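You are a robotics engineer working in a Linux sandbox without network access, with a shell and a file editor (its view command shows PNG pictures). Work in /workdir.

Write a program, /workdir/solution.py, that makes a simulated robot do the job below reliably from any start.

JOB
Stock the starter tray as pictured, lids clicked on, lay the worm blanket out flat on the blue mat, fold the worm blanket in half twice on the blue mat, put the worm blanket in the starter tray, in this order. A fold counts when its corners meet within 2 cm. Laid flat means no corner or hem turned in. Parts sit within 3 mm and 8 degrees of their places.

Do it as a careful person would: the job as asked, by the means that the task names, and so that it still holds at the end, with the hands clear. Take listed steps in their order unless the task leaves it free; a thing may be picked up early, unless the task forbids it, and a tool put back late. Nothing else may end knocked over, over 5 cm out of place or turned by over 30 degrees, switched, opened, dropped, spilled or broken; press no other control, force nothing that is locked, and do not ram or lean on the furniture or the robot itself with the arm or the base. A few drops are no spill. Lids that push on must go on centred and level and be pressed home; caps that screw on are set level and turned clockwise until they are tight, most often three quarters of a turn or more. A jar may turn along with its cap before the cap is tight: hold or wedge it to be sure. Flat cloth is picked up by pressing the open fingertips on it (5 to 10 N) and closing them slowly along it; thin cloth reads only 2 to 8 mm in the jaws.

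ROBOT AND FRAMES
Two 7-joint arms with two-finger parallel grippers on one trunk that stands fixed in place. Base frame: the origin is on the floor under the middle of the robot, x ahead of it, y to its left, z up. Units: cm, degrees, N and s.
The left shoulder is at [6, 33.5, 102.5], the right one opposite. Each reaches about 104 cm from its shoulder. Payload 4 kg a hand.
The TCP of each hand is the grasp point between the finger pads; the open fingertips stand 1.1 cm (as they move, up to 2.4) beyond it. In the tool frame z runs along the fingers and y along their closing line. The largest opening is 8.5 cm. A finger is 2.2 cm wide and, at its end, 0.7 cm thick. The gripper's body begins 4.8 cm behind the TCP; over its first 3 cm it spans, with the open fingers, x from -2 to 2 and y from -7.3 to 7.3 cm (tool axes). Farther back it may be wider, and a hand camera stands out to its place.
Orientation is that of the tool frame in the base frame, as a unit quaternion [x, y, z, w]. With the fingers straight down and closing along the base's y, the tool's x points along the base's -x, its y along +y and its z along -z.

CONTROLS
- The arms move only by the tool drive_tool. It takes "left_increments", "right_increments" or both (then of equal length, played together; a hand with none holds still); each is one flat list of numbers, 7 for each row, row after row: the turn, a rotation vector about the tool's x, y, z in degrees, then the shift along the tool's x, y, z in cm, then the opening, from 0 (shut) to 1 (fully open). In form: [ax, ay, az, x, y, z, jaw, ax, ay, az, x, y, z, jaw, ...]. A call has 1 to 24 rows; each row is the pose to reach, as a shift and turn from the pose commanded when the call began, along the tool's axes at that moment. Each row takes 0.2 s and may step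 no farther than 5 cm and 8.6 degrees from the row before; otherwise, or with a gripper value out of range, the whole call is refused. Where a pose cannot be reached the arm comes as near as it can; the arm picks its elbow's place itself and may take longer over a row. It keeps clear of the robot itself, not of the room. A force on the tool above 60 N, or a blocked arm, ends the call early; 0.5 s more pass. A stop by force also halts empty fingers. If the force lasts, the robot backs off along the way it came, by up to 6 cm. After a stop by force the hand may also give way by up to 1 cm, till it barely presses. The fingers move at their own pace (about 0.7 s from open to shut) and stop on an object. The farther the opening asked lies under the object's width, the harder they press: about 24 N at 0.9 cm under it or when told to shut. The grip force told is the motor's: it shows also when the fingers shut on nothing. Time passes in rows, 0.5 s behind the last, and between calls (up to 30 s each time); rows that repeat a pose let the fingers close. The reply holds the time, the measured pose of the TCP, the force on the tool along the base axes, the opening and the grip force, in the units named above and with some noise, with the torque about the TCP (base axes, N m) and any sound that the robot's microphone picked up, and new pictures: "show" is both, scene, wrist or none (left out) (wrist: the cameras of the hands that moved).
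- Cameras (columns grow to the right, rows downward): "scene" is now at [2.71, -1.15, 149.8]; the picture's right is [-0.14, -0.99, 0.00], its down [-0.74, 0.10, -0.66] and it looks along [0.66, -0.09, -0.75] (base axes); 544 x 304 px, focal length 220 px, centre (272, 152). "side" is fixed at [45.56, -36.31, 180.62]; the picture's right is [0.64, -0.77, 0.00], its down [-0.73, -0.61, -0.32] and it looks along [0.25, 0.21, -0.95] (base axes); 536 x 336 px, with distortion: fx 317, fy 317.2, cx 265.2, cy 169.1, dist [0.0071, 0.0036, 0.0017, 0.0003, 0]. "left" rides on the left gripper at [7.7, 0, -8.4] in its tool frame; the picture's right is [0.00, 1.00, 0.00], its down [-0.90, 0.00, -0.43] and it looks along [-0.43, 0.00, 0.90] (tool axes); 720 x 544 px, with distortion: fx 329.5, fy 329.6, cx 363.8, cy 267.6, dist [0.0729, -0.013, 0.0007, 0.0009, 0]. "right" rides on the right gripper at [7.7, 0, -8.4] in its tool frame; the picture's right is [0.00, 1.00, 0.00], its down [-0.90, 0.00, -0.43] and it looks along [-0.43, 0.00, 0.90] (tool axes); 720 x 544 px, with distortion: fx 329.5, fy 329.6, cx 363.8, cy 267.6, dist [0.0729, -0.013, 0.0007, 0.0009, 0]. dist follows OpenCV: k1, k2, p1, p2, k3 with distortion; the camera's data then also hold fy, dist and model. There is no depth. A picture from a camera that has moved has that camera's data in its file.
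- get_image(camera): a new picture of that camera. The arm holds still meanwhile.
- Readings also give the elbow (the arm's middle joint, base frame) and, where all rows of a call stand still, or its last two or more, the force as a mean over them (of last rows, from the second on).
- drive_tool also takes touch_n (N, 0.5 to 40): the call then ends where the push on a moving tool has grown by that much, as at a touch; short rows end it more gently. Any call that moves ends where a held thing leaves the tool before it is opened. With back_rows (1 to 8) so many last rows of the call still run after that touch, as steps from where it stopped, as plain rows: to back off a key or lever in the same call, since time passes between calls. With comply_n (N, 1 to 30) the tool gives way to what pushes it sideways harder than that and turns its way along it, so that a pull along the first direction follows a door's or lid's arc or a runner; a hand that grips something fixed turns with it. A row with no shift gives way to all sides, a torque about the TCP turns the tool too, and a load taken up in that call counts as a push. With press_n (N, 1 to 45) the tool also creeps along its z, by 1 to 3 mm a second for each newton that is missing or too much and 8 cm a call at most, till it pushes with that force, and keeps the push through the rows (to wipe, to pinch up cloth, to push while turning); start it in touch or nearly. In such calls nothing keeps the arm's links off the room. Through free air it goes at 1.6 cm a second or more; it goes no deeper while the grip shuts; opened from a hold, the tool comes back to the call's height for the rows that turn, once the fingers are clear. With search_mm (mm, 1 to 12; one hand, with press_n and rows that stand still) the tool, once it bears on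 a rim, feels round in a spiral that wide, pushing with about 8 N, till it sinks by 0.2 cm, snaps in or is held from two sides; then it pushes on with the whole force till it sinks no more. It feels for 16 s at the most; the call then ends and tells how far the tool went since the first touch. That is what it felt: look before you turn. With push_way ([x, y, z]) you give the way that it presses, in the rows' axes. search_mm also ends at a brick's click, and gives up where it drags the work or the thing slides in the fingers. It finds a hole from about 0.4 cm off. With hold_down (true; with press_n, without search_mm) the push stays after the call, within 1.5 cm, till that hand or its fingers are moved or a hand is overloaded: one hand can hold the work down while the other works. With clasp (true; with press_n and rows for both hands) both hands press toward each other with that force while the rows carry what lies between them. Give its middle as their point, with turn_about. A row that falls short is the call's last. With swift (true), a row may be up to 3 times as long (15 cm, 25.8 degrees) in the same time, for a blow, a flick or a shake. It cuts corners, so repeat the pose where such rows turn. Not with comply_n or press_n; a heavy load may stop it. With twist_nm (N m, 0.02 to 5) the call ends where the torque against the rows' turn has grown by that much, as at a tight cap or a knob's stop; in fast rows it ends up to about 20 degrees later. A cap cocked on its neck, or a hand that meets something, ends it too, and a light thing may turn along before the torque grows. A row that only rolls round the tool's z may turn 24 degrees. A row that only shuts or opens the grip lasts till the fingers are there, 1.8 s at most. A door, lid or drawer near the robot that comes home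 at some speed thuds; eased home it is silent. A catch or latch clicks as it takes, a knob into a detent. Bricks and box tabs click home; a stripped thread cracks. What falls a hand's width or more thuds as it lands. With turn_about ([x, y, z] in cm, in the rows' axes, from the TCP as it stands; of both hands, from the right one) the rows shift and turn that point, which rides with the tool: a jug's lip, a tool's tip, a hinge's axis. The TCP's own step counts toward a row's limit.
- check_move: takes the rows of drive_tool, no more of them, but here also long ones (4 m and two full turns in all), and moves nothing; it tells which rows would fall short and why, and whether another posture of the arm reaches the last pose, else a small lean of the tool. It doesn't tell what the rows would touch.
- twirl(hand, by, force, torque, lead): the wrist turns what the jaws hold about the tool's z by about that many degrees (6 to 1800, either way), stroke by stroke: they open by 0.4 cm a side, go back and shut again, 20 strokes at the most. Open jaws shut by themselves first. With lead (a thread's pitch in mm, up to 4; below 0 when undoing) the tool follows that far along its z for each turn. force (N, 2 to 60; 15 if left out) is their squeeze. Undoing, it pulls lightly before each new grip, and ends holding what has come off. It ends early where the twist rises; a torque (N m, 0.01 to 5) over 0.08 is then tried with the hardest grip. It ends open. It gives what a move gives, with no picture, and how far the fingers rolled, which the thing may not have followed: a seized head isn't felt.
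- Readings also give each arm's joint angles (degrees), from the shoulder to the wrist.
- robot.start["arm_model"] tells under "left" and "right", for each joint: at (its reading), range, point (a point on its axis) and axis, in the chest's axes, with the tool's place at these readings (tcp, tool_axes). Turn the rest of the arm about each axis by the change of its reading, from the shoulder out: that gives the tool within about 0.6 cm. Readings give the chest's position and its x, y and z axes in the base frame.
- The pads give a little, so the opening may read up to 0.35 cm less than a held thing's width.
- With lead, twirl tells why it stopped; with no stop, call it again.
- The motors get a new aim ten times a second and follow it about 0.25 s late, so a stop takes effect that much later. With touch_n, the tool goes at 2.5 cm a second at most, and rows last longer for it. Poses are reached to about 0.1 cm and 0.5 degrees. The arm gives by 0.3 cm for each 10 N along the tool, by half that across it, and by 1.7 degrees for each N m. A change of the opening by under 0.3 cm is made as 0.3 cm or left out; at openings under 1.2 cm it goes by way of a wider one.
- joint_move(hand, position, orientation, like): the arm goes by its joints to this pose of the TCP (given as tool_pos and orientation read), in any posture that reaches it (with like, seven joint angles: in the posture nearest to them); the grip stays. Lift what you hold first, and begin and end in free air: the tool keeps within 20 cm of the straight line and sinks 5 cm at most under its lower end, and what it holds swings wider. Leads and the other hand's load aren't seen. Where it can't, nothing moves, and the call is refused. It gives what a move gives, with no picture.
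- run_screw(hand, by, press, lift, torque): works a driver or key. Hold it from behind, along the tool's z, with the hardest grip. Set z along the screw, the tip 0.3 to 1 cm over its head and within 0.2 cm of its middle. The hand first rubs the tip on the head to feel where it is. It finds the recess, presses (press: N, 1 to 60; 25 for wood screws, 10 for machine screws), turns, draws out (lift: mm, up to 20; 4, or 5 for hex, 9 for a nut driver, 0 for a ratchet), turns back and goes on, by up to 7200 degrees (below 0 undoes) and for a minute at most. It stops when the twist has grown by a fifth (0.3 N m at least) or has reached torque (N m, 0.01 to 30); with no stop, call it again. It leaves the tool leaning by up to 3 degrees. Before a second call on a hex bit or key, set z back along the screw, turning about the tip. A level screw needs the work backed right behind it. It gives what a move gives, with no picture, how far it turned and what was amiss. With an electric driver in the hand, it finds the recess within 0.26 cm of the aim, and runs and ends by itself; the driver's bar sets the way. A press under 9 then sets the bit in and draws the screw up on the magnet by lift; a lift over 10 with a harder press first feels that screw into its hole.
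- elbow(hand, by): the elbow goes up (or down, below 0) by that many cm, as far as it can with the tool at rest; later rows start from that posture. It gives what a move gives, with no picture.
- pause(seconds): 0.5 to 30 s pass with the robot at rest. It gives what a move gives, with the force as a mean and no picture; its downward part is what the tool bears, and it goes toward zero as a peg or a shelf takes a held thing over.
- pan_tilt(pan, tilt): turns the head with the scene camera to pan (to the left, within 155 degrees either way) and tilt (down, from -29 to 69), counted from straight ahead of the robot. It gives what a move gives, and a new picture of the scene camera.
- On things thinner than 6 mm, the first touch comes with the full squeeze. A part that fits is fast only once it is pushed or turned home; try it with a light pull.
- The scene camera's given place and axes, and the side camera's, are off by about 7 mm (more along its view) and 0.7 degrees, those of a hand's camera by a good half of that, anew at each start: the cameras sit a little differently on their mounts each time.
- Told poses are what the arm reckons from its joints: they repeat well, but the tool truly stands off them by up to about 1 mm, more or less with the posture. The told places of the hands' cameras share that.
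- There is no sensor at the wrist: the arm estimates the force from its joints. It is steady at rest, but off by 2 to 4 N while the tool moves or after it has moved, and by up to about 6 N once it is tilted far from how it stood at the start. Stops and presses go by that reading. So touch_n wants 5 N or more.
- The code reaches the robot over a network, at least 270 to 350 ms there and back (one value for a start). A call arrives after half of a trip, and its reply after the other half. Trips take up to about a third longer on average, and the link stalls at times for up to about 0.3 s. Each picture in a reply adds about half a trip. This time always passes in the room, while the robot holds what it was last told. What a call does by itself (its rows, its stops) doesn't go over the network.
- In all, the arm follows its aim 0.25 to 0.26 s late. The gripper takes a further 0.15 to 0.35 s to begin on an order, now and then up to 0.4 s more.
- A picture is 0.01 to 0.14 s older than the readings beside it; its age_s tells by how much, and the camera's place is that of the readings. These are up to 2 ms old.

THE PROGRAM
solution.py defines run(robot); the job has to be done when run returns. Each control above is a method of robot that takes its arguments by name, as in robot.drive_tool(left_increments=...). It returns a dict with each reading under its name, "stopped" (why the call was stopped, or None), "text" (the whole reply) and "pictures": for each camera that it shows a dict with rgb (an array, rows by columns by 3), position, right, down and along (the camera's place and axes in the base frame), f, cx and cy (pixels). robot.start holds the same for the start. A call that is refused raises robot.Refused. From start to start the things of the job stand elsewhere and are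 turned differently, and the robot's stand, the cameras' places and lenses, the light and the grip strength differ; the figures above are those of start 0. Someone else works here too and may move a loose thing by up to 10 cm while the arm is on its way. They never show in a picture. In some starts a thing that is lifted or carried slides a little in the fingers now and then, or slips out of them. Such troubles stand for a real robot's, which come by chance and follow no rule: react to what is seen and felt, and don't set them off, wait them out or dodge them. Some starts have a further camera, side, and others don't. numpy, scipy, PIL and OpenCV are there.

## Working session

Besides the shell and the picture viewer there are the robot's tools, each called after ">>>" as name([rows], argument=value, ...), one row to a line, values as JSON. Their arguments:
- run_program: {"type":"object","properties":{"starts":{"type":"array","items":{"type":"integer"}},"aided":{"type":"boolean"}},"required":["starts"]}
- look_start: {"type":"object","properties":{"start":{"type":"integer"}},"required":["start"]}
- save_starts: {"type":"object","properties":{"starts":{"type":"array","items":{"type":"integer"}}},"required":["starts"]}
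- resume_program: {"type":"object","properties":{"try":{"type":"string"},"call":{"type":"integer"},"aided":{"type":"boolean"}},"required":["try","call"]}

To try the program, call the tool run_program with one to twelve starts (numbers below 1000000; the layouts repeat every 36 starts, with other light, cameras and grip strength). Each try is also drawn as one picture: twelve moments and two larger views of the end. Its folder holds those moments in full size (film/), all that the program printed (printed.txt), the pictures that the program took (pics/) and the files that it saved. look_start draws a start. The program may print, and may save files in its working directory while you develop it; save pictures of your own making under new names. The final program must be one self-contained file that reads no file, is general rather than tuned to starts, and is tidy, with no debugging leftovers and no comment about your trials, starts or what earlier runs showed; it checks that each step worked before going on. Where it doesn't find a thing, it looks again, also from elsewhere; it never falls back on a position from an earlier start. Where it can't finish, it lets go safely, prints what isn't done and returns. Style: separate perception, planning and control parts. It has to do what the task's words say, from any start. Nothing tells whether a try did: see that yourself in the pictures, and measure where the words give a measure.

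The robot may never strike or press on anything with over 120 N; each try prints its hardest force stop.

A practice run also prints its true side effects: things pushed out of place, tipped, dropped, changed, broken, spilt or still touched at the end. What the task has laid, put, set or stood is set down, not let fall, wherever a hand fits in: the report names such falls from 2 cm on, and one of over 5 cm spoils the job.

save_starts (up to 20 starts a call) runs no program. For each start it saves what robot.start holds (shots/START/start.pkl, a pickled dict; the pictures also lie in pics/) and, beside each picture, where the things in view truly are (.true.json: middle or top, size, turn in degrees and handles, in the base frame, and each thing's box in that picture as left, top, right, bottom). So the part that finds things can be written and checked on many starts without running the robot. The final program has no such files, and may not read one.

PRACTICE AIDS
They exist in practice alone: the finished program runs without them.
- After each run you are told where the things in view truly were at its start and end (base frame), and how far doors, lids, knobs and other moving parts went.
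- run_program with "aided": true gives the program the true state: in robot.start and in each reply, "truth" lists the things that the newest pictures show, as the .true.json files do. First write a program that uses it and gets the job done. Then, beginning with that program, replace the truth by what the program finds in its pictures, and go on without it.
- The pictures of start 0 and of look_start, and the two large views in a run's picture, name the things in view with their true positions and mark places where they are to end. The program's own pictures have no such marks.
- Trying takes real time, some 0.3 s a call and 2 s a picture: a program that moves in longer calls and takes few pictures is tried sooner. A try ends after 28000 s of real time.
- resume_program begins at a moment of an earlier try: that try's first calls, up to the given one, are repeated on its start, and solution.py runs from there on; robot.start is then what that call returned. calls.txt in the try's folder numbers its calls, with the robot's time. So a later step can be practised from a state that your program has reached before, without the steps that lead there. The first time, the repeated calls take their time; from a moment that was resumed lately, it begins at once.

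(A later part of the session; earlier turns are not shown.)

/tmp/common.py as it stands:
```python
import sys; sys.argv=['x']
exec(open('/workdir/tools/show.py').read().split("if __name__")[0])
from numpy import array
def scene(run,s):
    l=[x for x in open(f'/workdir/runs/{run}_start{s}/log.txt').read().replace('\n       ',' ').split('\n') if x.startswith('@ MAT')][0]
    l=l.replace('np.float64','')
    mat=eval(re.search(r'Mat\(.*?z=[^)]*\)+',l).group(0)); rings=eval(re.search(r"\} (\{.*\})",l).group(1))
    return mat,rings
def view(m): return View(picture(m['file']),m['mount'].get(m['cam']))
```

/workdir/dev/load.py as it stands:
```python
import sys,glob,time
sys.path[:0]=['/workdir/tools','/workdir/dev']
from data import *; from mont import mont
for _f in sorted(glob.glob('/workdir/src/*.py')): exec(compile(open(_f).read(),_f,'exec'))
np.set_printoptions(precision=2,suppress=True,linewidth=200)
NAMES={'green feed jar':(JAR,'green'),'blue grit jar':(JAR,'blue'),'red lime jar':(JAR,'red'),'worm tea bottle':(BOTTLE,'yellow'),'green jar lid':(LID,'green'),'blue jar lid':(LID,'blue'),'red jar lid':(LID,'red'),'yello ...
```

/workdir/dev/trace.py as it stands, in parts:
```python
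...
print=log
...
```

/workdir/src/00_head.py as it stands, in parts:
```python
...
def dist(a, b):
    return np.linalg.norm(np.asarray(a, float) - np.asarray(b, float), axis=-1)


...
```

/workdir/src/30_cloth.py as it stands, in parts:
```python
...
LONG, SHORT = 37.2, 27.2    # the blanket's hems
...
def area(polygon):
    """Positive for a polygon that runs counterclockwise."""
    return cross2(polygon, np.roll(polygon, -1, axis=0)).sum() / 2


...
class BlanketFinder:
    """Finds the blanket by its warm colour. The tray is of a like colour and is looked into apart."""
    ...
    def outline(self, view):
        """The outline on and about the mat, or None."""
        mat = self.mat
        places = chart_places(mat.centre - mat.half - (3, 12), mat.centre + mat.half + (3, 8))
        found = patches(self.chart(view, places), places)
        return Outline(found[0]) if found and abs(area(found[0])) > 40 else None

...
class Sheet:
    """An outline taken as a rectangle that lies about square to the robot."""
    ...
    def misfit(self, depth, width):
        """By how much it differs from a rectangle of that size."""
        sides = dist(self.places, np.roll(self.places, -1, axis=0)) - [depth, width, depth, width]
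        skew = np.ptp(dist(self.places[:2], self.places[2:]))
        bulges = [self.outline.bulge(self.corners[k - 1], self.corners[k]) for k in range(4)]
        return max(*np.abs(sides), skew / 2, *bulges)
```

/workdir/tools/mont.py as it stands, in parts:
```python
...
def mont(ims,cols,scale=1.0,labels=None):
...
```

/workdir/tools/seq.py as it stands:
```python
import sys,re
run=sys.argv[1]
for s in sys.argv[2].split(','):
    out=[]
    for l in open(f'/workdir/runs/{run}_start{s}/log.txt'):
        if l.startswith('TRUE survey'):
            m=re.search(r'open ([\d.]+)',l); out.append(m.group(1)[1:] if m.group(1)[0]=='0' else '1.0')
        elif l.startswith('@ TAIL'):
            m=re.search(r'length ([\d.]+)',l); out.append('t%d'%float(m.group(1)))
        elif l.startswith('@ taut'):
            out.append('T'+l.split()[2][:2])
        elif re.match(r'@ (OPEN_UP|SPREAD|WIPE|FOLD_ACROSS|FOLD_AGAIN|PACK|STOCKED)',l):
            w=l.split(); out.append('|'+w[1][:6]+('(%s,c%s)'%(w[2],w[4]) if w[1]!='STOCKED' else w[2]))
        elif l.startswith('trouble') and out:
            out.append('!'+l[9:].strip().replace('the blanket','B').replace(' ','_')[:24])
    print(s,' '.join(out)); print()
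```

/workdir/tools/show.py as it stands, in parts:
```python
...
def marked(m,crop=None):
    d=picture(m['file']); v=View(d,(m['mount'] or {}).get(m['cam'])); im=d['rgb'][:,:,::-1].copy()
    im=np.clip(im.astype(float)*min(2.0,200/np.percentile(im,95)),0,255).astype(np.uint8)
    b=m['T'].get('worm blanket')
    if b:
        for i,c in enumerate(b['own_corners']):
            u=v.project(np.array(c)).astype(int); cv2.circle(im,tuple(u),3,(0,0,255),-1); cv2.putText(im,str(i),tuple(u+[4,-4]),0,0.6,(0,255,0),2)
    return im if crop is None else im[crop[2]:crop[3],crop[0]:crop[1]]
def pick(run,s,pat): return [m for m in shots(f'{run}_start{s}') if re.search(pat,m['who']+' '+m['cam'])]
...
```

```bash
cd /workdir && python tools/seq.py 024 0,1,2,3,4,5,6,7,8,9,10,11 | cut -c1-900
```

```text
0 |STOCKEt297 .23 |OPEN_U(t315,c181) t42 T40 .55 .56 |OPEN_U(t400,c212) t36 t37 t40 T36 .48 .49 |OPEN_U(t566,c273) t43 T40 .46 |SPREAD(t652,c305) T33 .79 |SPREAD(t698,c323) T32 .77 |SPREAD(t737,c341) T35 .91 |WIPE(t760,c350) .93 |WIPE(t772,c357) .94 |FOLD_A(t785,c364) .94 |FOLD_A(t820,c379) .5 !B_does_not_lie_as_it_sho .5 |OPEN_U(t838,c391) t33 t32 t31 t30 !two_opposite_corners_wer .22 |OPEN_U(t1054,c471) t27 t44 T40 .46 |SPREAD(t1206,c519) T32 .72 |OPEN_U(t1231,c529) t48 T41 .57 |SPREAD(t1322,c560) T33 .93 |SPREAD(t1362,c578) T35 .91 |SPREAD(t1406,c595) T35 .94 |WIPE(t1429,c604) .96 |WIPE(t1445,c611) .99 |SPREAD(t1475,c626) T35 .95 |WIPE(t1498,c635) .98 |FOLD_A(t1513,c642) .98 |FOLD_A(t1547,c657) .51

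1 |STOCKEt301 .25 |OPEN_U(t321,c171) t43 T40 .57 |SPREAD(t406,c203) T33 .49 |OPEN_U(t431,c213) t44 T40 .45 .5 |OPEN_U(t517,c244) t40 t44 T40 .3 .32 |OPEN_U(t640,c288) t36 t44 T41 .43 !stopped_in_row_4_(left_h .45 |OPEN_U(t798,c345) t34 t43 T40 .55 .57 |OPEN_U(t935,c392) t47 T40 .54 .55 |OPEN_U(t1020,c423) t44 T40 .51 .52 |OPEN_U(t1116,c454) t45 T40 .51 |SPREAD(t1203,c486) T34 .81 |SPREAD(t1256,c504) T33 .78 |SPREAD(t1296,c522) T34 .89 !the_fingers_did_not_catc .88 |SPREAD(t1372,c557) T34 .87 !the_fingers_did_not_catc .86 |SPREAD(t1452,c592) T33 .84 !the_fingers_did_not_catc .83 |SPREAD(t1547,c627) T32 .9 |WIPE(t1571,c637) .95 |WIPE(t1586,c644) .98 |SPREAD(t1620,c659)

2 |STOCKEt279 .23 |OPEN_U(t297,c169) t39 t47 T41 .55 |SPREAD(t436,c214) T35 .42 |OPEN_U(t462,c223) t47 T40 .53 |SPREAD(t547,c255) T33 .41 |OPEN_U(t571,c265) t42 T40 .47 |SPREAD(t659,c297) T33 .5 |OPEN_U(t685,c307) !stopped_in_row_4_(left_h .5 |OPEN_U(t714,c323) t36 t35 t43 T40 .5 |SPREAD(t897,c384) T35 .42 !the_fingers_did_not_catc .43 |OPEN_U(t953,c410) t35 t40 !stopped_in_row_10_(left_ .21 |OPEN_U(t1081,c453) t38 t37 t41 !B_slipped_out_of_the_fin .17 |OPEN_U(t1245,c513) !B's_lowest_point_was_not !B's_lowest_point_was_not !B's_lowest_point_was_not !B's_lowest_point_was_not .13 |OPEN_U(t1353,c557) !B's_lowest_point_was_not !B's_lowest_point_was_not

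3 |STOCKEt301 .23 |OPEN_U(t321,c173) t37 t43 T38 .47 |SPREAD(t459,c219) T35 .39 !stopped_in_row_3_(left_h .39 |SPREAD(t541,c252) T35 .38 |SPREAD(t584,c269) T35 .37 |OPEN_U(t608,c278) t32 !stopped_in_row_7_(right_ !stopped_in_row_1_(right_ .31 |OPEN_U(t689,c312) t29 t39 t40 T40 .52 |SPREAD(t866,c375) T33 .47 |OPEN_U(t892,c385) t33 t38 t40 T38 .56 |SPREAD(t1062,c447) T35 .4 |SPREAD(t1106,c464) T35 .4 |OPEN_U(t1130,c473) t36 t39 t41 T40 .34 |SPREAD(t1296,c531) T33 .9 |SPREAD(t1334,c549) T35 .91 |SPREAD(t1383,c566) T35 .94 |FOLD_A(t1406,c575) .94

4 |STOCKEt299 .22 |OPEN_U(t317,c173) t33 t38 t38 T38 .48 .5 |OPEN_U(t502,c237) t41 t44 T41 .54 |SPREAD(t640,c282) T30 .42 |SPREAD(t686,c300) T32 .88 |WIPE(t710,c310) .91 |SPREAD(t750,c325) T34 .91 |WIPE(t774,c335) .94 |WIPE(t788,c342) .94 |SPREAD(t818,c357) T35 .93 |WIPE(t840,c366) .97 |WIPE(t852,c373) .96 |SPREAD(t881,c388) T35 .86 |OPEN_U(t902,c397) t42 T40 .52 |SPREAD(t994,c429) T33 .91 |SPREAD(t1036,c447) T35 .94 |WIPE(t1058,c456) .96 |WIPE(t1072,c463) .95 |FOLD_A(t1086,c470) .95 |FOLD_A(t1126,c485) .5 !B_does_not_lie_as_it_sho .5 |OPEN_U(t1145,c497) t32 !stopped_in_row_5_(right_ .3 |OPEN_U(t1227,c528) t37 t45 T40 .51 |SPREAD(t1354,c573) !stopped_in_row_6_(right_ .22 |OPEN_U(t1381,c585) t32 t39 t42 T41

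5 |STOCKEt333 .23 |OPEN_U(t354,c187) t33 t38 t47 T41 .56 |SPREAD(t539,c247) T32 .4 |OPEN_U(t565,c257) t37 t40 T40 .41 |SPREAD(t709,c305) T35 .4 |SPREAD(t754,c322) T35 .4 |SPREAD(t794,c339) T33 .41 |SPREAD(t838,c357) T33 .4 |OPEN_U(t862,c367) t33 t37 t40 T35 |SPREAD(t1027,c420) T35 .43 |SPREAD(t1073,c437) T35 .6 |SPREAD(t1120,c454) T35 .84 |SPREAD(t1167,c471) T35 .8 |SPREAD(t1218,c488) T32 .74 |OPEN_U(t1242,c498) t40 t43 T41 .5 |SPREAD(t1369,c543) T31 .39 |OPEN_U(t1394,c553) t44 T41 .5

6 |STOCKEt288 .23 |OPEN_U(t308,c169) t45 !the_fingers_did_not_catc t45 T41 .54 |SPREAD(t449,c213) T33 .47 |OPEN_U(t476,c223) t36 t39 t39 T40 .56 |SPREAD(t657,c286) T32 .93 |SPREAD(t696,c304) T34 .86 |WIPE(t719,c314) .87 |SPREAD(t749,c329) T32 .94 |WIPE(t774,c339) .96 |WIPE(t791,c346) .96 |SPREAD(t820,c361) T35 .9 |WIPE(t842,c370) .93 |WIPE(t856,c377) .96 |FOLD_A(t870,c384) .96 |FOLD_A(t907,c399) .51 !the_lower_layer_was_not_ |FOLD_A(t967,c424) .47 !B_does_not_lie_as_it_sho .47 |OPEN_U(t983,c436) t33 t49 T41 .56 |SPREAD(t1116,c483) T35 .45 |SPREAD(t1185,c500) T32 .41 |OPEN_U(t1211,c510) t36 t39 t35 t38 T40 .43 .44 |OPEN_U(t1463,c588) t47 T41

7 |STOCKEt331 .24 |OPEN_U(t351,c189) t33 t47 !stopped_in_row_4_(left_h t46 T41 .57 |SPREAD(t527,c249) T33 .41 |OPEN_U(t553,c259) t34 t41 T36 .5 |SPREAD(t694,c308) T35 .4 |SPREAD(t733,c325) T35 .38 |SPREAD(t777,c342) T34 .38 |SPREAD(t817,c360) T34 .37 |SPREAD(t868,c378) T31 .35 |OPEN_U(t891,c388) t49 T41 .55 |SPREAD(t966,c419) T32 .46 |OPEN_U(t990,c429) t45 T40 .54 |SPREAD(t1083,c461) T32 .44 |SPREAD(t1130,c479) T32 .45 |SPREAD(t1171,c497) T32 .45 |SPREAD(t1217,c515) T33 .43 |SPREAD(t1264,c533) T32 .42 |OPEN_U(t1288,c543) t48 T41 .58 |SPREAD(t1390,c574) T32 .5 |SPREAD(t1442,c592) T33 .48 |SPREAD(t1489,c610) T32 .48 |SPREAD(t1531,c628) T33

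8 |STOCKEt297 .2 |OPEN_U(t315,c178) t36 t35 !stopped_in_row_13_(left_ .23 |OPEN_U(t433,c222) !stopped_in_row_3_(left_h .23 |OPEN_U(t463,c237) t44 T40 .48 |SPREAD(t549,c269) T34 .95 |SPREAD(t589,c287) T35 .91 |SPREAD(t638,c304) T35 .97 |WIPE(t661,c313) .99 |FOLD_A(t676,c320) .99 |FOLD_A(t716,c335) .5 !the_lower_layer_was_not_ |FOLD_A(t770,c360) .47 !B_does_not_lie_as_it_sho .47 |OPEN_U(t786,c372) !the_fingers_did_not_catc .47 |OPEN_U(t816,c388) t30 t43 !B_slipped_out_of_the_fin .23 |OPEN_U(t946,c434) t46 T40 .53 |SPREAD(t1036,c466) T34 .41 |OPEN_U(t1061,c476) t39 t36 t46 T40 .51 |SPREAD(t1231,c537) T33 .38 |OPEN_U(t1256,c547) t39 t41 T40 .53 |SPREAD(t1372,c592) T33 .67 !stopped_in_row_4_(right_ .64 !stopped_in_row_4_(right_ .6 |SPREAD(t1474,c644) T31 .88 |OPEN_U(t1496,c654) t43

9 |STOCKEt281 .23 |OPEN_U(t298,c170) t33 t48 !stopped_in_row_12_(left_ .35 |OPEN_U(t413,c214) !stopped_in_row_10_(left_ !B_slipped_out_of_the_fin .23 |OPEN_U(t452,c234) t44 T40 .53 |SPREAD(t535,c266) T34 .58 |OPEN_U(t560,c276) t36 t41 !stopped_in_row_3_(left_h .19 |OPEN_U(t671,c320) !B's_lowest_point_was_not !B's_lowest_point_was_not !B's_lowest_point_was_not !B's_lowest_point_was_not .2 |OPEN_U(t781,c364) t38 t44 T40 .55 .57 |OPEN_U(t906,c411) t37 !stopped_in_row_4_(right_ t40 t42 T40 .53 |SPREAD(t1062,c468) T30 .38 |OPEN_U(t1086,c478) t35 t38 t37 t40 T35 |SPREAD(t1268,c544) T35 .39 |SPREAD(t1313,c561) T32 .49 |SPREAD(t1360,c579) T35 .48 |SPREAD(t1398,c596)

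10 |STOCKEt304 .25 |OPEN_U(t324,c169) !stopped_in_row_16_(left_ !B_slipped_out_of_the_fin .16 |OPEN_U(t366,c189) t33 t37 t43 T40 .55 |SPREAD(t547,c250) T32 .5 |SPREAD(t599,c268) T30 .47 |OPEN_U(t624,c278) t35 t39 t47 T40 .56 !the_fingers_did_not_catc .56 |OPEN_U(t822,c348) t47 T40 .54 !stopped_in_row_4_(left_h .54 |OPEN_U(t944,c389) t49 T41 .53 |SPREAD(t1041,c420) T32 .84 |SPREAD(t1082,c438) T35 .9 |WIPE(t1105,c447) .95 |WIPE(t1118,c454) .95 |FOLD_A(t1132,c461) .95 |FOLD_A(t1170,c476) .49 |PACK(t1224,c498) .31 !B_does_not_lie_as_it_sho .31 |OPEN_U(t1248,c513) t40 t44 !the_fingers_did_not_catc t44 T40 .54 |SPREAD(t1413,c570) T32 .43 |SPREAD(t1454,c588) T35 .55 |SPREAD(t1491,c605) T35 .56 |OPEN_U(t1513,c614) t48 T41

11 |STOCKEt294 .24 |OPEN_U(t314,c169) t30 t47 !stopped_in_row_4_(left_h t47 !the_fingers_did_not_catc t47 !stopped_in_row_12_(left_ .36 |OPEN_U(t508,c237) t42 T37 .53 |SPREAD(t602,c270) T35 .45 |SPREAD(t648,c287) T35 .42 !stopped_in_row_2_(right_ .42 |SPREAD(t725,c320) T35 .41 |SPREAD(t771,c337) T35 .41 |OPEN_U(t795,c346) t38 t38 t37 t33 !two_opposite_corners_wer .23 |OPEN_U(t1002,c417) t23 t42 T40 .44 |SPREAD(t1152,c465) T32 .88 |SPREAD(t1194,c483) T35 .92 |SPREAD(t1240,c500) !stopped_in_row_3_(left_h .6 |SPREAD(t1278,c519) T35 .88 !stopped_in_row_4_(left_h .86 |SPREAD(t1359,c553) !stopped_in_row_5_(left_h .44 |SPREAD(t1398,c573) T32 .86 |SPREAD(t1445,c591) !stopped_in_row_4_(left_h .61 |SPREAD(t1485,c610) T35 .68
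```

```bash
cd /workdir && python tools/show.py 024 0,1,2,3,4,5,6,7,8,9,10,11 survey 0,1 6 0.42 && echo ok
```

```text
ok
```

View /workdir/v/a.png

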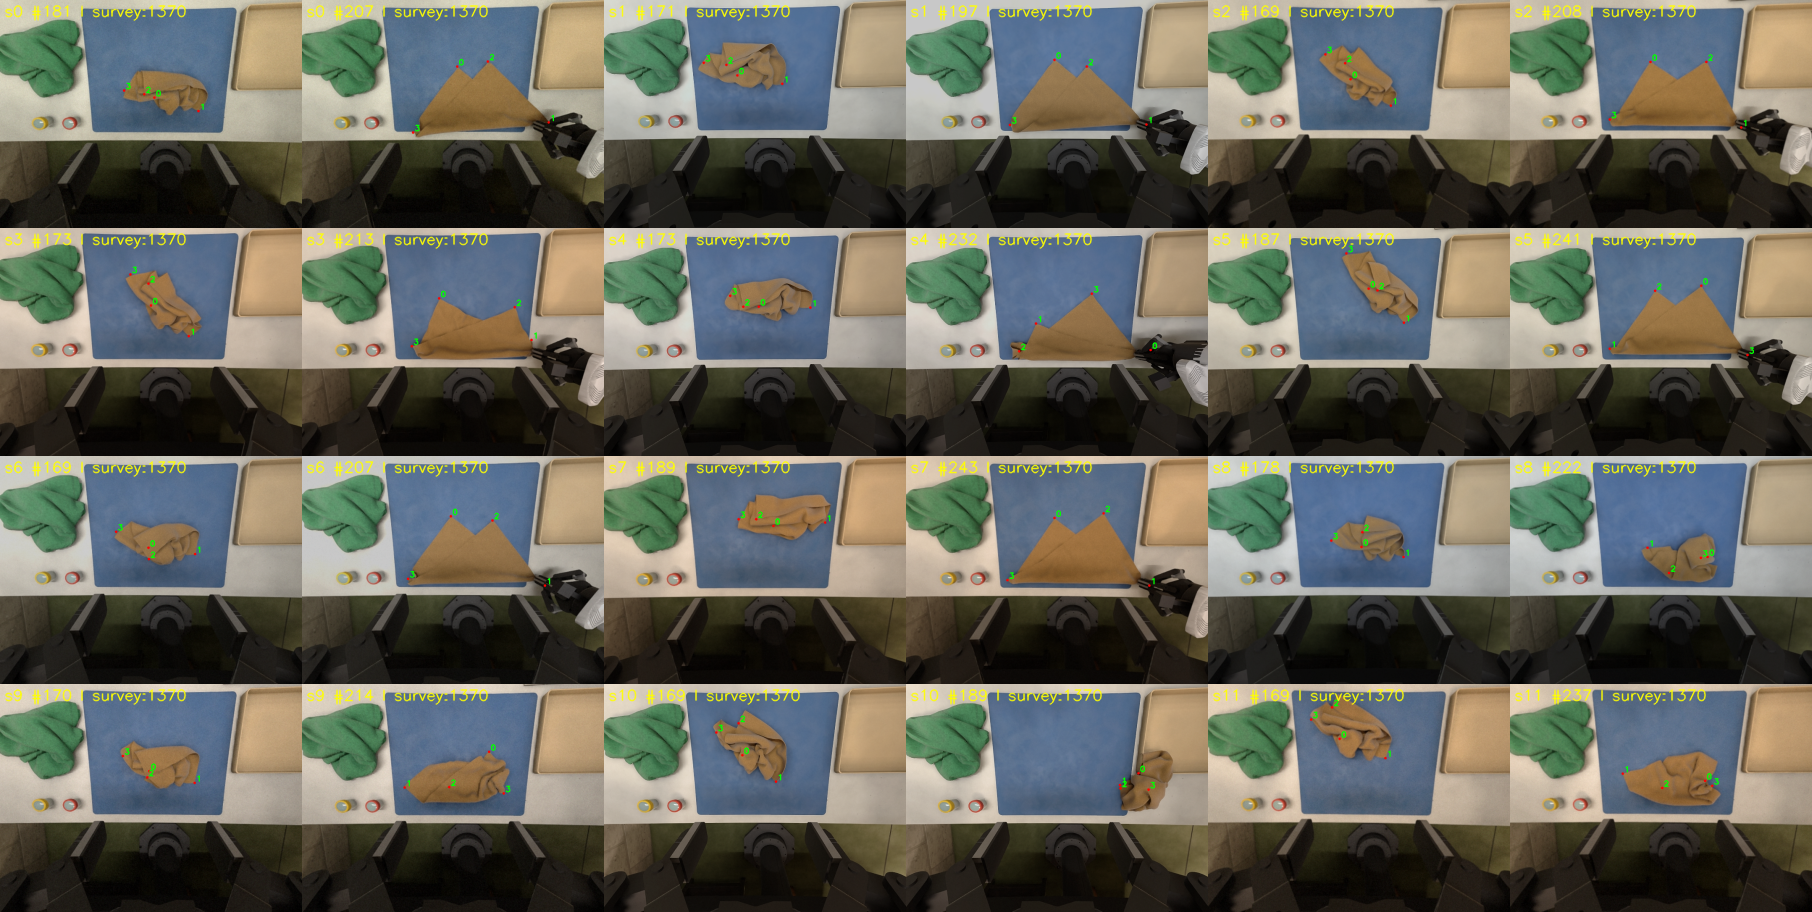

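```bash
cd /workdir && python tools/show.py 024 6,8,10 'fold_again.*left|bare_lower' 0:4 4 0.66 && grep -h -A28 '@ FOLD_AGAIN' runs/024_start8/log.txt | cut -c1-330 | head -50
```

```text
@ FOLD_AGAIN t716 call 335
336 t719/2030 rest:1018<expect<fold_again  r[ 51.93 -21.95 103.95] F[-3 -2 -1] w8.53 g0   
337 t722/2035 survey:1370<expect<fold_again  l[ 62.96  10.8  109.01] F[0 1 1] w8.48 g0   
338 PIC survey:1370<expect<fold_again left
TRUE survey [[54.6, 14.7, 74.3], [54.8, 14.8, 74.4], [82.0, 14.6, 76.1], [81.9, 13.3, 75.6]] open 0.5 top 76.1 dist [0.2, 27.3, 1.4, 27.4, 27.5, 27.2]
@ SEEN t722 cover 0.50 sides [27.3, 18.7, 27.5, 18.1] skew 0.8 bulge [0.3, 0.3, 0.4, 0.3] flaw [0.5, 2.1, 1.1, 1.5] mis [19.1, 0.4, 14.2] at [68.4, 5.5] -0
@ aim l edge [68.8 14.7] in -91 d1.3 yaw -91 op5.0 | r edge [68.4 -3.7] in 89 d1.3 yaw 89 op3.8
339 t727/2043 aim:1388<fold_again<work  l[68.75 13.48 80.57] F[-1  0 -1] w4.96 g0 r[68.37 -2.59 80.43] F[-2  0 -2] w3.76 g0   
340 PIC aim:1393<fold_again<work left
341 PIC aim:1393<fold_again<work right
@ breadth 27.8
342 t731/2052 touch_down:1406<bare_lower_hem<fold_again {'touch_n': 10} l[68.74 13.64 77.07] F[0 1 0] w4.96 g0   
343 t732/2057 touch_down:1408<bare_lower_hem<fold_again {'press_n': 5} l[68.81 13.64 76.8 ] F[0 2 4] w5.0 g1   
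344 t734/2067 bare_lower_hem:1635<fold_again<work {'press_n': 4} l[68.84 12.15 76.74] F[-1  4  4] w5.0 g1    | B [[54.6, 14.7, 74.3], [55.1, 14.8, 74.7], [81.8, 14.6, 76.0], [81.7, 13.3, 75.6]] open 0.5 top 76.1
345 PIC bare_lower_hem:1636<fold_again<work left
346 t736/2078 bare_lower_hem:1639<fold_again<work {'press_n': 4} l[68.87 11.93 76.74] F[-1  5  4] w5.0 g1    | B [[54.6, 14.7, 74.3], [55.2, 14.8, 74.8], [81.7, 14.6, 76.0], [81.6, 13.3, 75.6]] open 0.5 top 76.2
347 t738/2085 bare_lower_hem:1641<fold_again<work  l[68.61 14.03 79.19] F[-1 -1 -1] w3.84 g0    | B [[54.6, 14.7, 74.3], [55.3, 14.8, 74.7], [81.8, 14.6, 76.0], [81.7, 13.3, 75.6]] open 0.5 top 76.0
@ close [68.8 14.8] | [68.4 -3.8]
348 t741/2094 touch_down:1406<close_on<fold_again {'touch_n': 10} l[68.77 14.33 77.28] F[-1  1  0] w3.8 g0 r[68.47 -2.52 77.38] F[-3  0 -1] w3.76 g0   
349 t742/2102 touch_down:1408<close_on<fold_again {'press_n': 6} l[68.89 14.3  76.9 ] F[-2  1  6] w3.89 g1 r[68.65 -2.55 76.8 ] F[-3 -2  5] w3.84 g1   
350 t750/2164 close_on:1412<fold_again<work {'press_n': 6} l[69.05 14.42 77.02] F[1 1 6] w0.63 g6 r[68.86 -2.56 76.93] F[-2  0  7] w0.57 g4    | B [[54.9, 14.1, 74.3], [56.3, 14.4, 74.9], [80.7, 15.1, 75.2], [81.4, 13.6, 75.6]] open 0.48 top 76.0
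351 t752/2176 close_on:1414<fold_again<work  l[68.83 14.47 77.46] F[-1  0 -1] w0.21 g28 r[68.49 -2.66 77.06] F[-1 -1  0] w0.27 g28    | B [[54.9, 14.1, 74.3], [56.5, 14.4, 74.8], [80.9, 14.6, 75.2], [81.5, 13.0, 75.7]] open 0.47 top 76.4
   SHORT right 0.9 [7.4, 64.8, -16.5, 58.6, -15.3, 51.1, 84.3]
@ held l[68.8 14.3 74.8] w0.21 r[68.5 -2.5 74.4] w0.27
TRUE pinched [[54.9, 14.1, 74.3], [56.5, 14.4, 74.8], [80.9, 14.6, 75.2], [81.5, 13.0, 75.7]] open 0.47 top 76.4 dist [1.7, 24.4, 1.8, 26.7, 26.0, 25.1]
352 t753/2184 fold_again:1651<work<run  l[68.81 14.44 78.71] F[-1  0 -2] w0.21 g28 r[68.53 -2.66 78.4 ] F[-3  0 -1] w0.27 g28    | B [[55.0, 14.1, 74.3], [56.8, 14.4, 74.8], [80.9, 14.5, 75.2], [81.5, 12.9, 75.7]] open 0.47 top 77.6
353 PIC fold_again:1652<work<run left
@ breadth 27.0
354 t754/2193 fold_again:1653<work<run  l[68.82 14.43 77.51] F[-1  0 -1] w0.21 g28 r[68.43 -2.67 77.05] F[-1  0 -1] w0.27 g28   
--
@ FOLD_AGAIN t770 call 360
361 t771/2251 rest:1018<expect<fold_again  r[ 52.03 -21.93 103.96] F[-3 -2 -2] w8.53 g0   
362 t773/2254 survey:1370<expect<fold_again  l[ 62.98  11.03 108.96] F[ 0 -1  0] w8.53 g0   
363 PIC survey:1370<expect<fold_again left
TRUE survey [[55.0, 14.1, 74.3], [56.8, 14.4, 74.8], [80.9, 14.5, 75.2], [81.5, 12.9, 75.7]] open 0.47 top 76.9 dist [1.9, 24.1, 1.8, 26.6, 25.9, 24.8]
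@ SEEN t773 cover 0.47 sides [25.6, 18.2, 24.6, 18.5] skew 0.3 bulge [1.3, 0.5, 0.2, 0.4] flaw [5.1, 2.5, 1.0, 1.4] mis [19.0, 2.6, 12.3] at [68.5, 5.2] 1
trouble: the blanket does not lie as it should
@ BACK_OFF t773 call 363
364 t775/2258 back_off:1471<work<run  l[ 62.98  11.03 108.95] F[ 1 -1  0] w8.53 g0   
365 t777/2260 back_off:1471<work<run  r[ 52.04 -21.93 103.95] F[-1 -2 -1] w8.53 g0   
366 t778/2261 back_off:1475<work<run  l[ 62.98  11.03 108.95] F[ 1 -1 -1] w8.53 g0   
367 t780/2264 rest:1018<back_off<work  l[ 52.09  32.04 103.98] F[1 0 1] w8.48 g0   
368 t781/2265 back_off:1475<work<run  r[ 52.03 -21.95 103.95] F[-1 -1  0] w8.53 g0   
369 t782/2267 rest:1018<back_off<work  r[ 52.03 -21.96 104.08] F[-3 -2 -1] w8.53 g0   
370 t783/2268 rest:1018<lay_flat<work  r[ 52.04 -22.05 103.97] F[-2 -1 -2] w8.53 g0   
371 t786/2271 survey:1370<lay_flat<work  l[ 63.06  11.08 109.04] F[-1  0  0] w8.53 g0   
372 PIC survey:1370<lay_flat<work left
TRUE survey [[55.0, 14.1, 74.3], [56.8, 14.4, 74.8], [80.9, 14.5, 75.2], [81.5, 12.9, 75.7]] open 0.47 top 76.9 dist [1.9, 24.1, 1.8, 26.6, 25.9, 24.8]
@ SEEN t786 cover 0.47 sides [25.7, 18.3, 24.5, 18.5] skew 0.3 bulge [1.2, 0.5, 0.2, 0.5] flaw [5.2, 2.7, 1.5, 1.0] mis [18.9, 2.7, 12.4] at [68.6, 5.2] 1
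@ OPEN_UP t786 call 372
```

View /workdir/v/a.png

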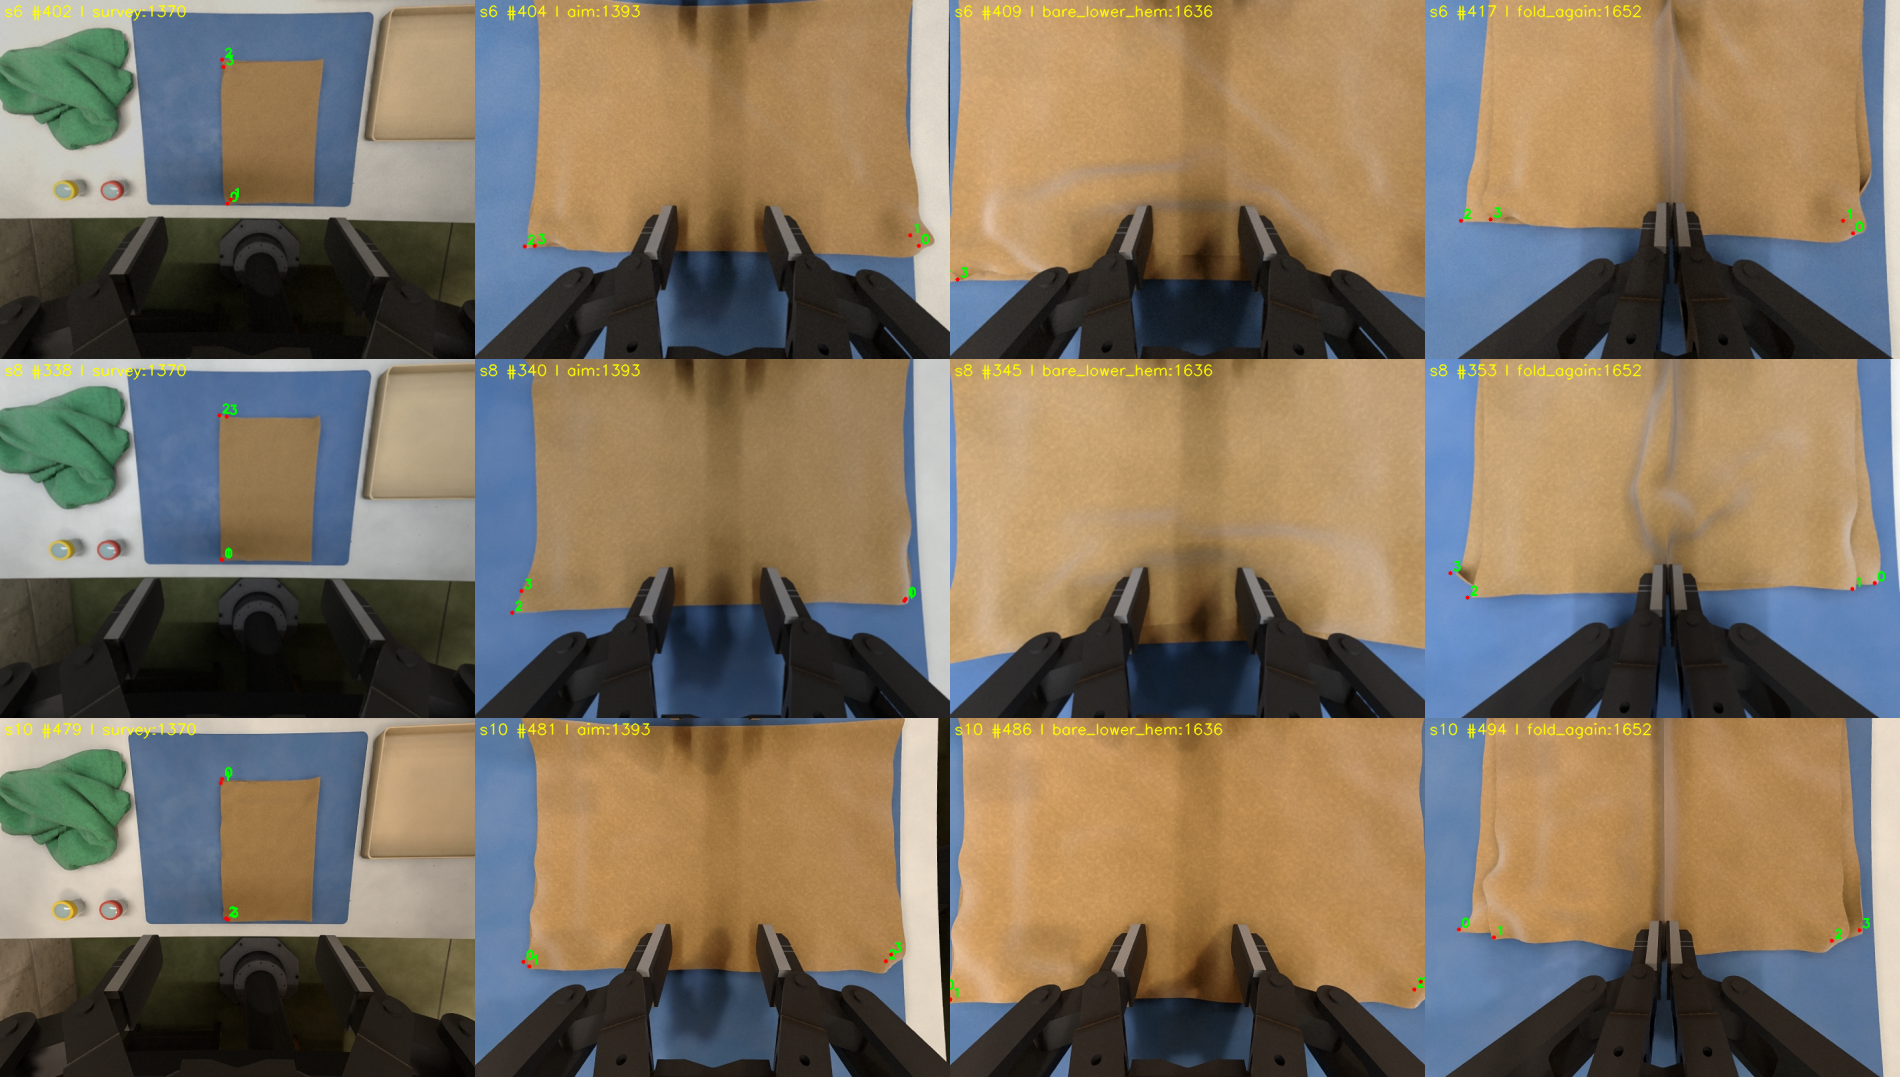

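```bash
cd /workdir && cat > /tmp/nf.py <<'E'
exec(open('/tmp/common.py').read())
run=sys.argv0 if 0 else '024'
ims=[];lab=[]
for s in (0,1,3,4,6,8,10):
    for m in pick(run,s,'survey.*lay_flat'):
        b=m['T'].get('worm blanket')
        if b and b['lies_open']>0.78:
            ims.append(marked(m,(190,570,20,330))); lab.append(f"s{s} #{m['n']} {b['lies_open']}")
print(len(ims)); cv2.imwrite('v/a.png',mont(ims[:48],8,0.62,lab))
E
python /tmp/nf.py
```

```text
55
```

View /workdir/v/a.png

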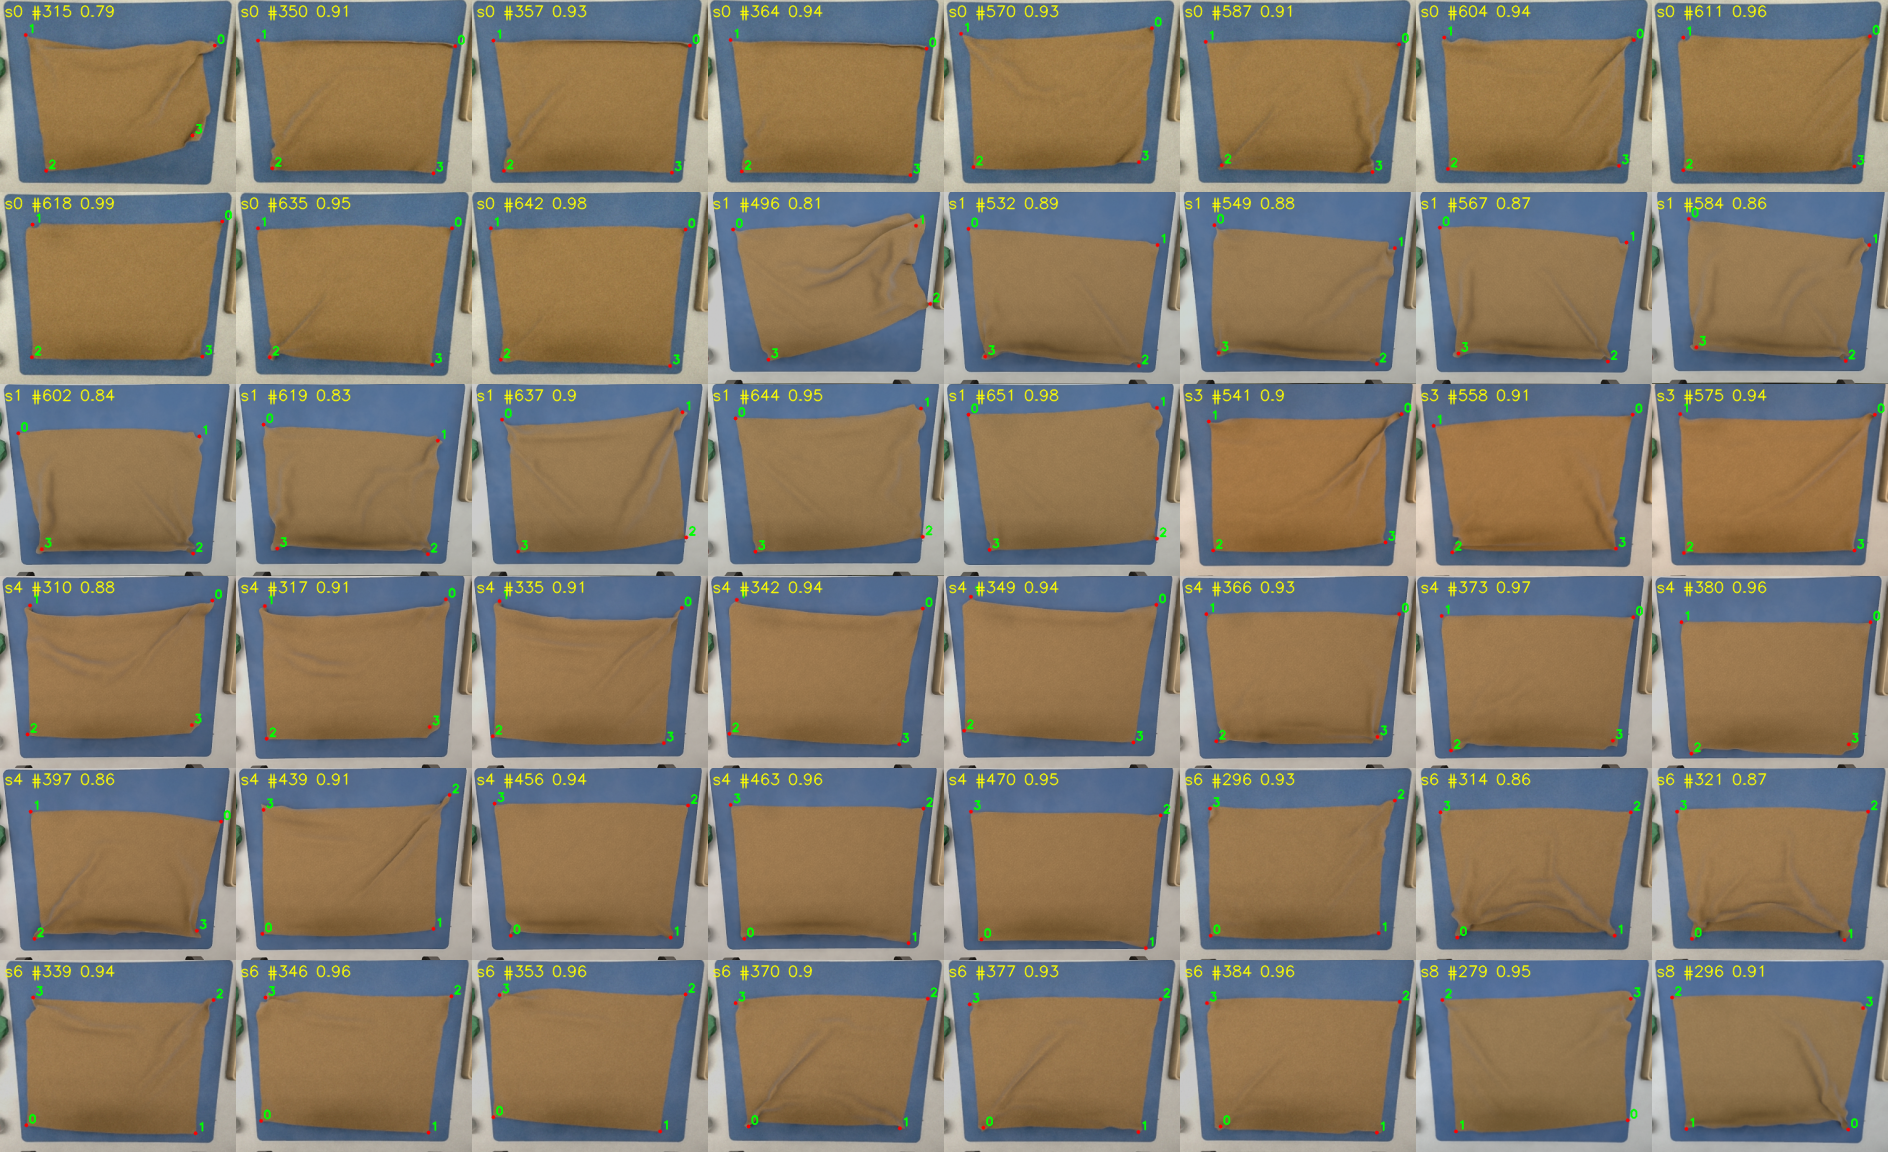

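```bash
cd /workdir && cat > /tmp/nf.py <<'E'
exec(open('/tmp/common.py').read())
ims=[];lab=[]
for s,n in ((0,333),(0,364),(0,618),(3,575),(4,470),(6,384)):
    for m in pick('024',s,'survey'):
        if m['n']==n or (n==333 and 316<m['n']<350):
            b=m['T'].get('worm blanket'); mat,rings=scene('024',s); o=BlanketFinder(mat,rings).outline(view(m)); sh=Sheet(o)
            print(s,m['n'],b['lies_open'],b['own_corners'],round(area(o.points)/LONG/SHORT,3),np.round(dist(sh.places,np.roll(sh.places,-1,0)),1),round(sh.misfit(SHORT,LONG),2))
            ims.append(marked(m,(190,570,20,330))); lab.append(f"s{s} #{m['n']} {b['lies_open']}")
cv2.imwrite('v/a.png',mont(ims,3,1.6,lab))
E
python /tmp/nf.py
```

```text
0 333 0.77 [[83.8, -9.4, 74.5], [82.6, 26.9, 75.1], [56.4, 22.7, 74.3], [66.8, -8.6, 74.3]] 0.776 [26.  33.6 18.4 36.6] 8.77
0 364 0.94 [[80.7, -10.1, 75.7], [82.4, 27.2, 75.0], [56.1, 27.2, 74.3], [55.4, -10.2, 74.3]] 0.952 [26.1 36.6 25.7 37.3] 1.51
0 618 0.99 [[84.0, -10.1, 75.7], [84.2, 25.7, 74.3], [57.6, 27.8, 74.3], [58.2, -9.2, 75.5]] 0.981 [25.6 36.6 26.2 37.3] 1.56
3 575 0.94 [[82.8, -9.7, 76.1], [83.6, 26.3, 74.8], [56.5, 27.6, 75.0], [57.0, -9.3, 74.5]] 0.946 [26.7 36.4 26.3 36.5] 1.11
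4 470 0.95 [[56.0, 26.8, 74.3], [54.0, -9.6, 75.0], [81.0, -10.4, 74.4], [82.0, 26.9, 74.3]] 0.951 [25.8 37.  26.8 36.8] 1.37
6 384 0.96 [[56.8, 26.5, 74.3], [55.6, -8.4, 74.3], [82.0, -10.0, 74.7], [81.5, 27.1, 75.5]] 0.966 [25.7 36.2 26.  36.9] 1.52
```

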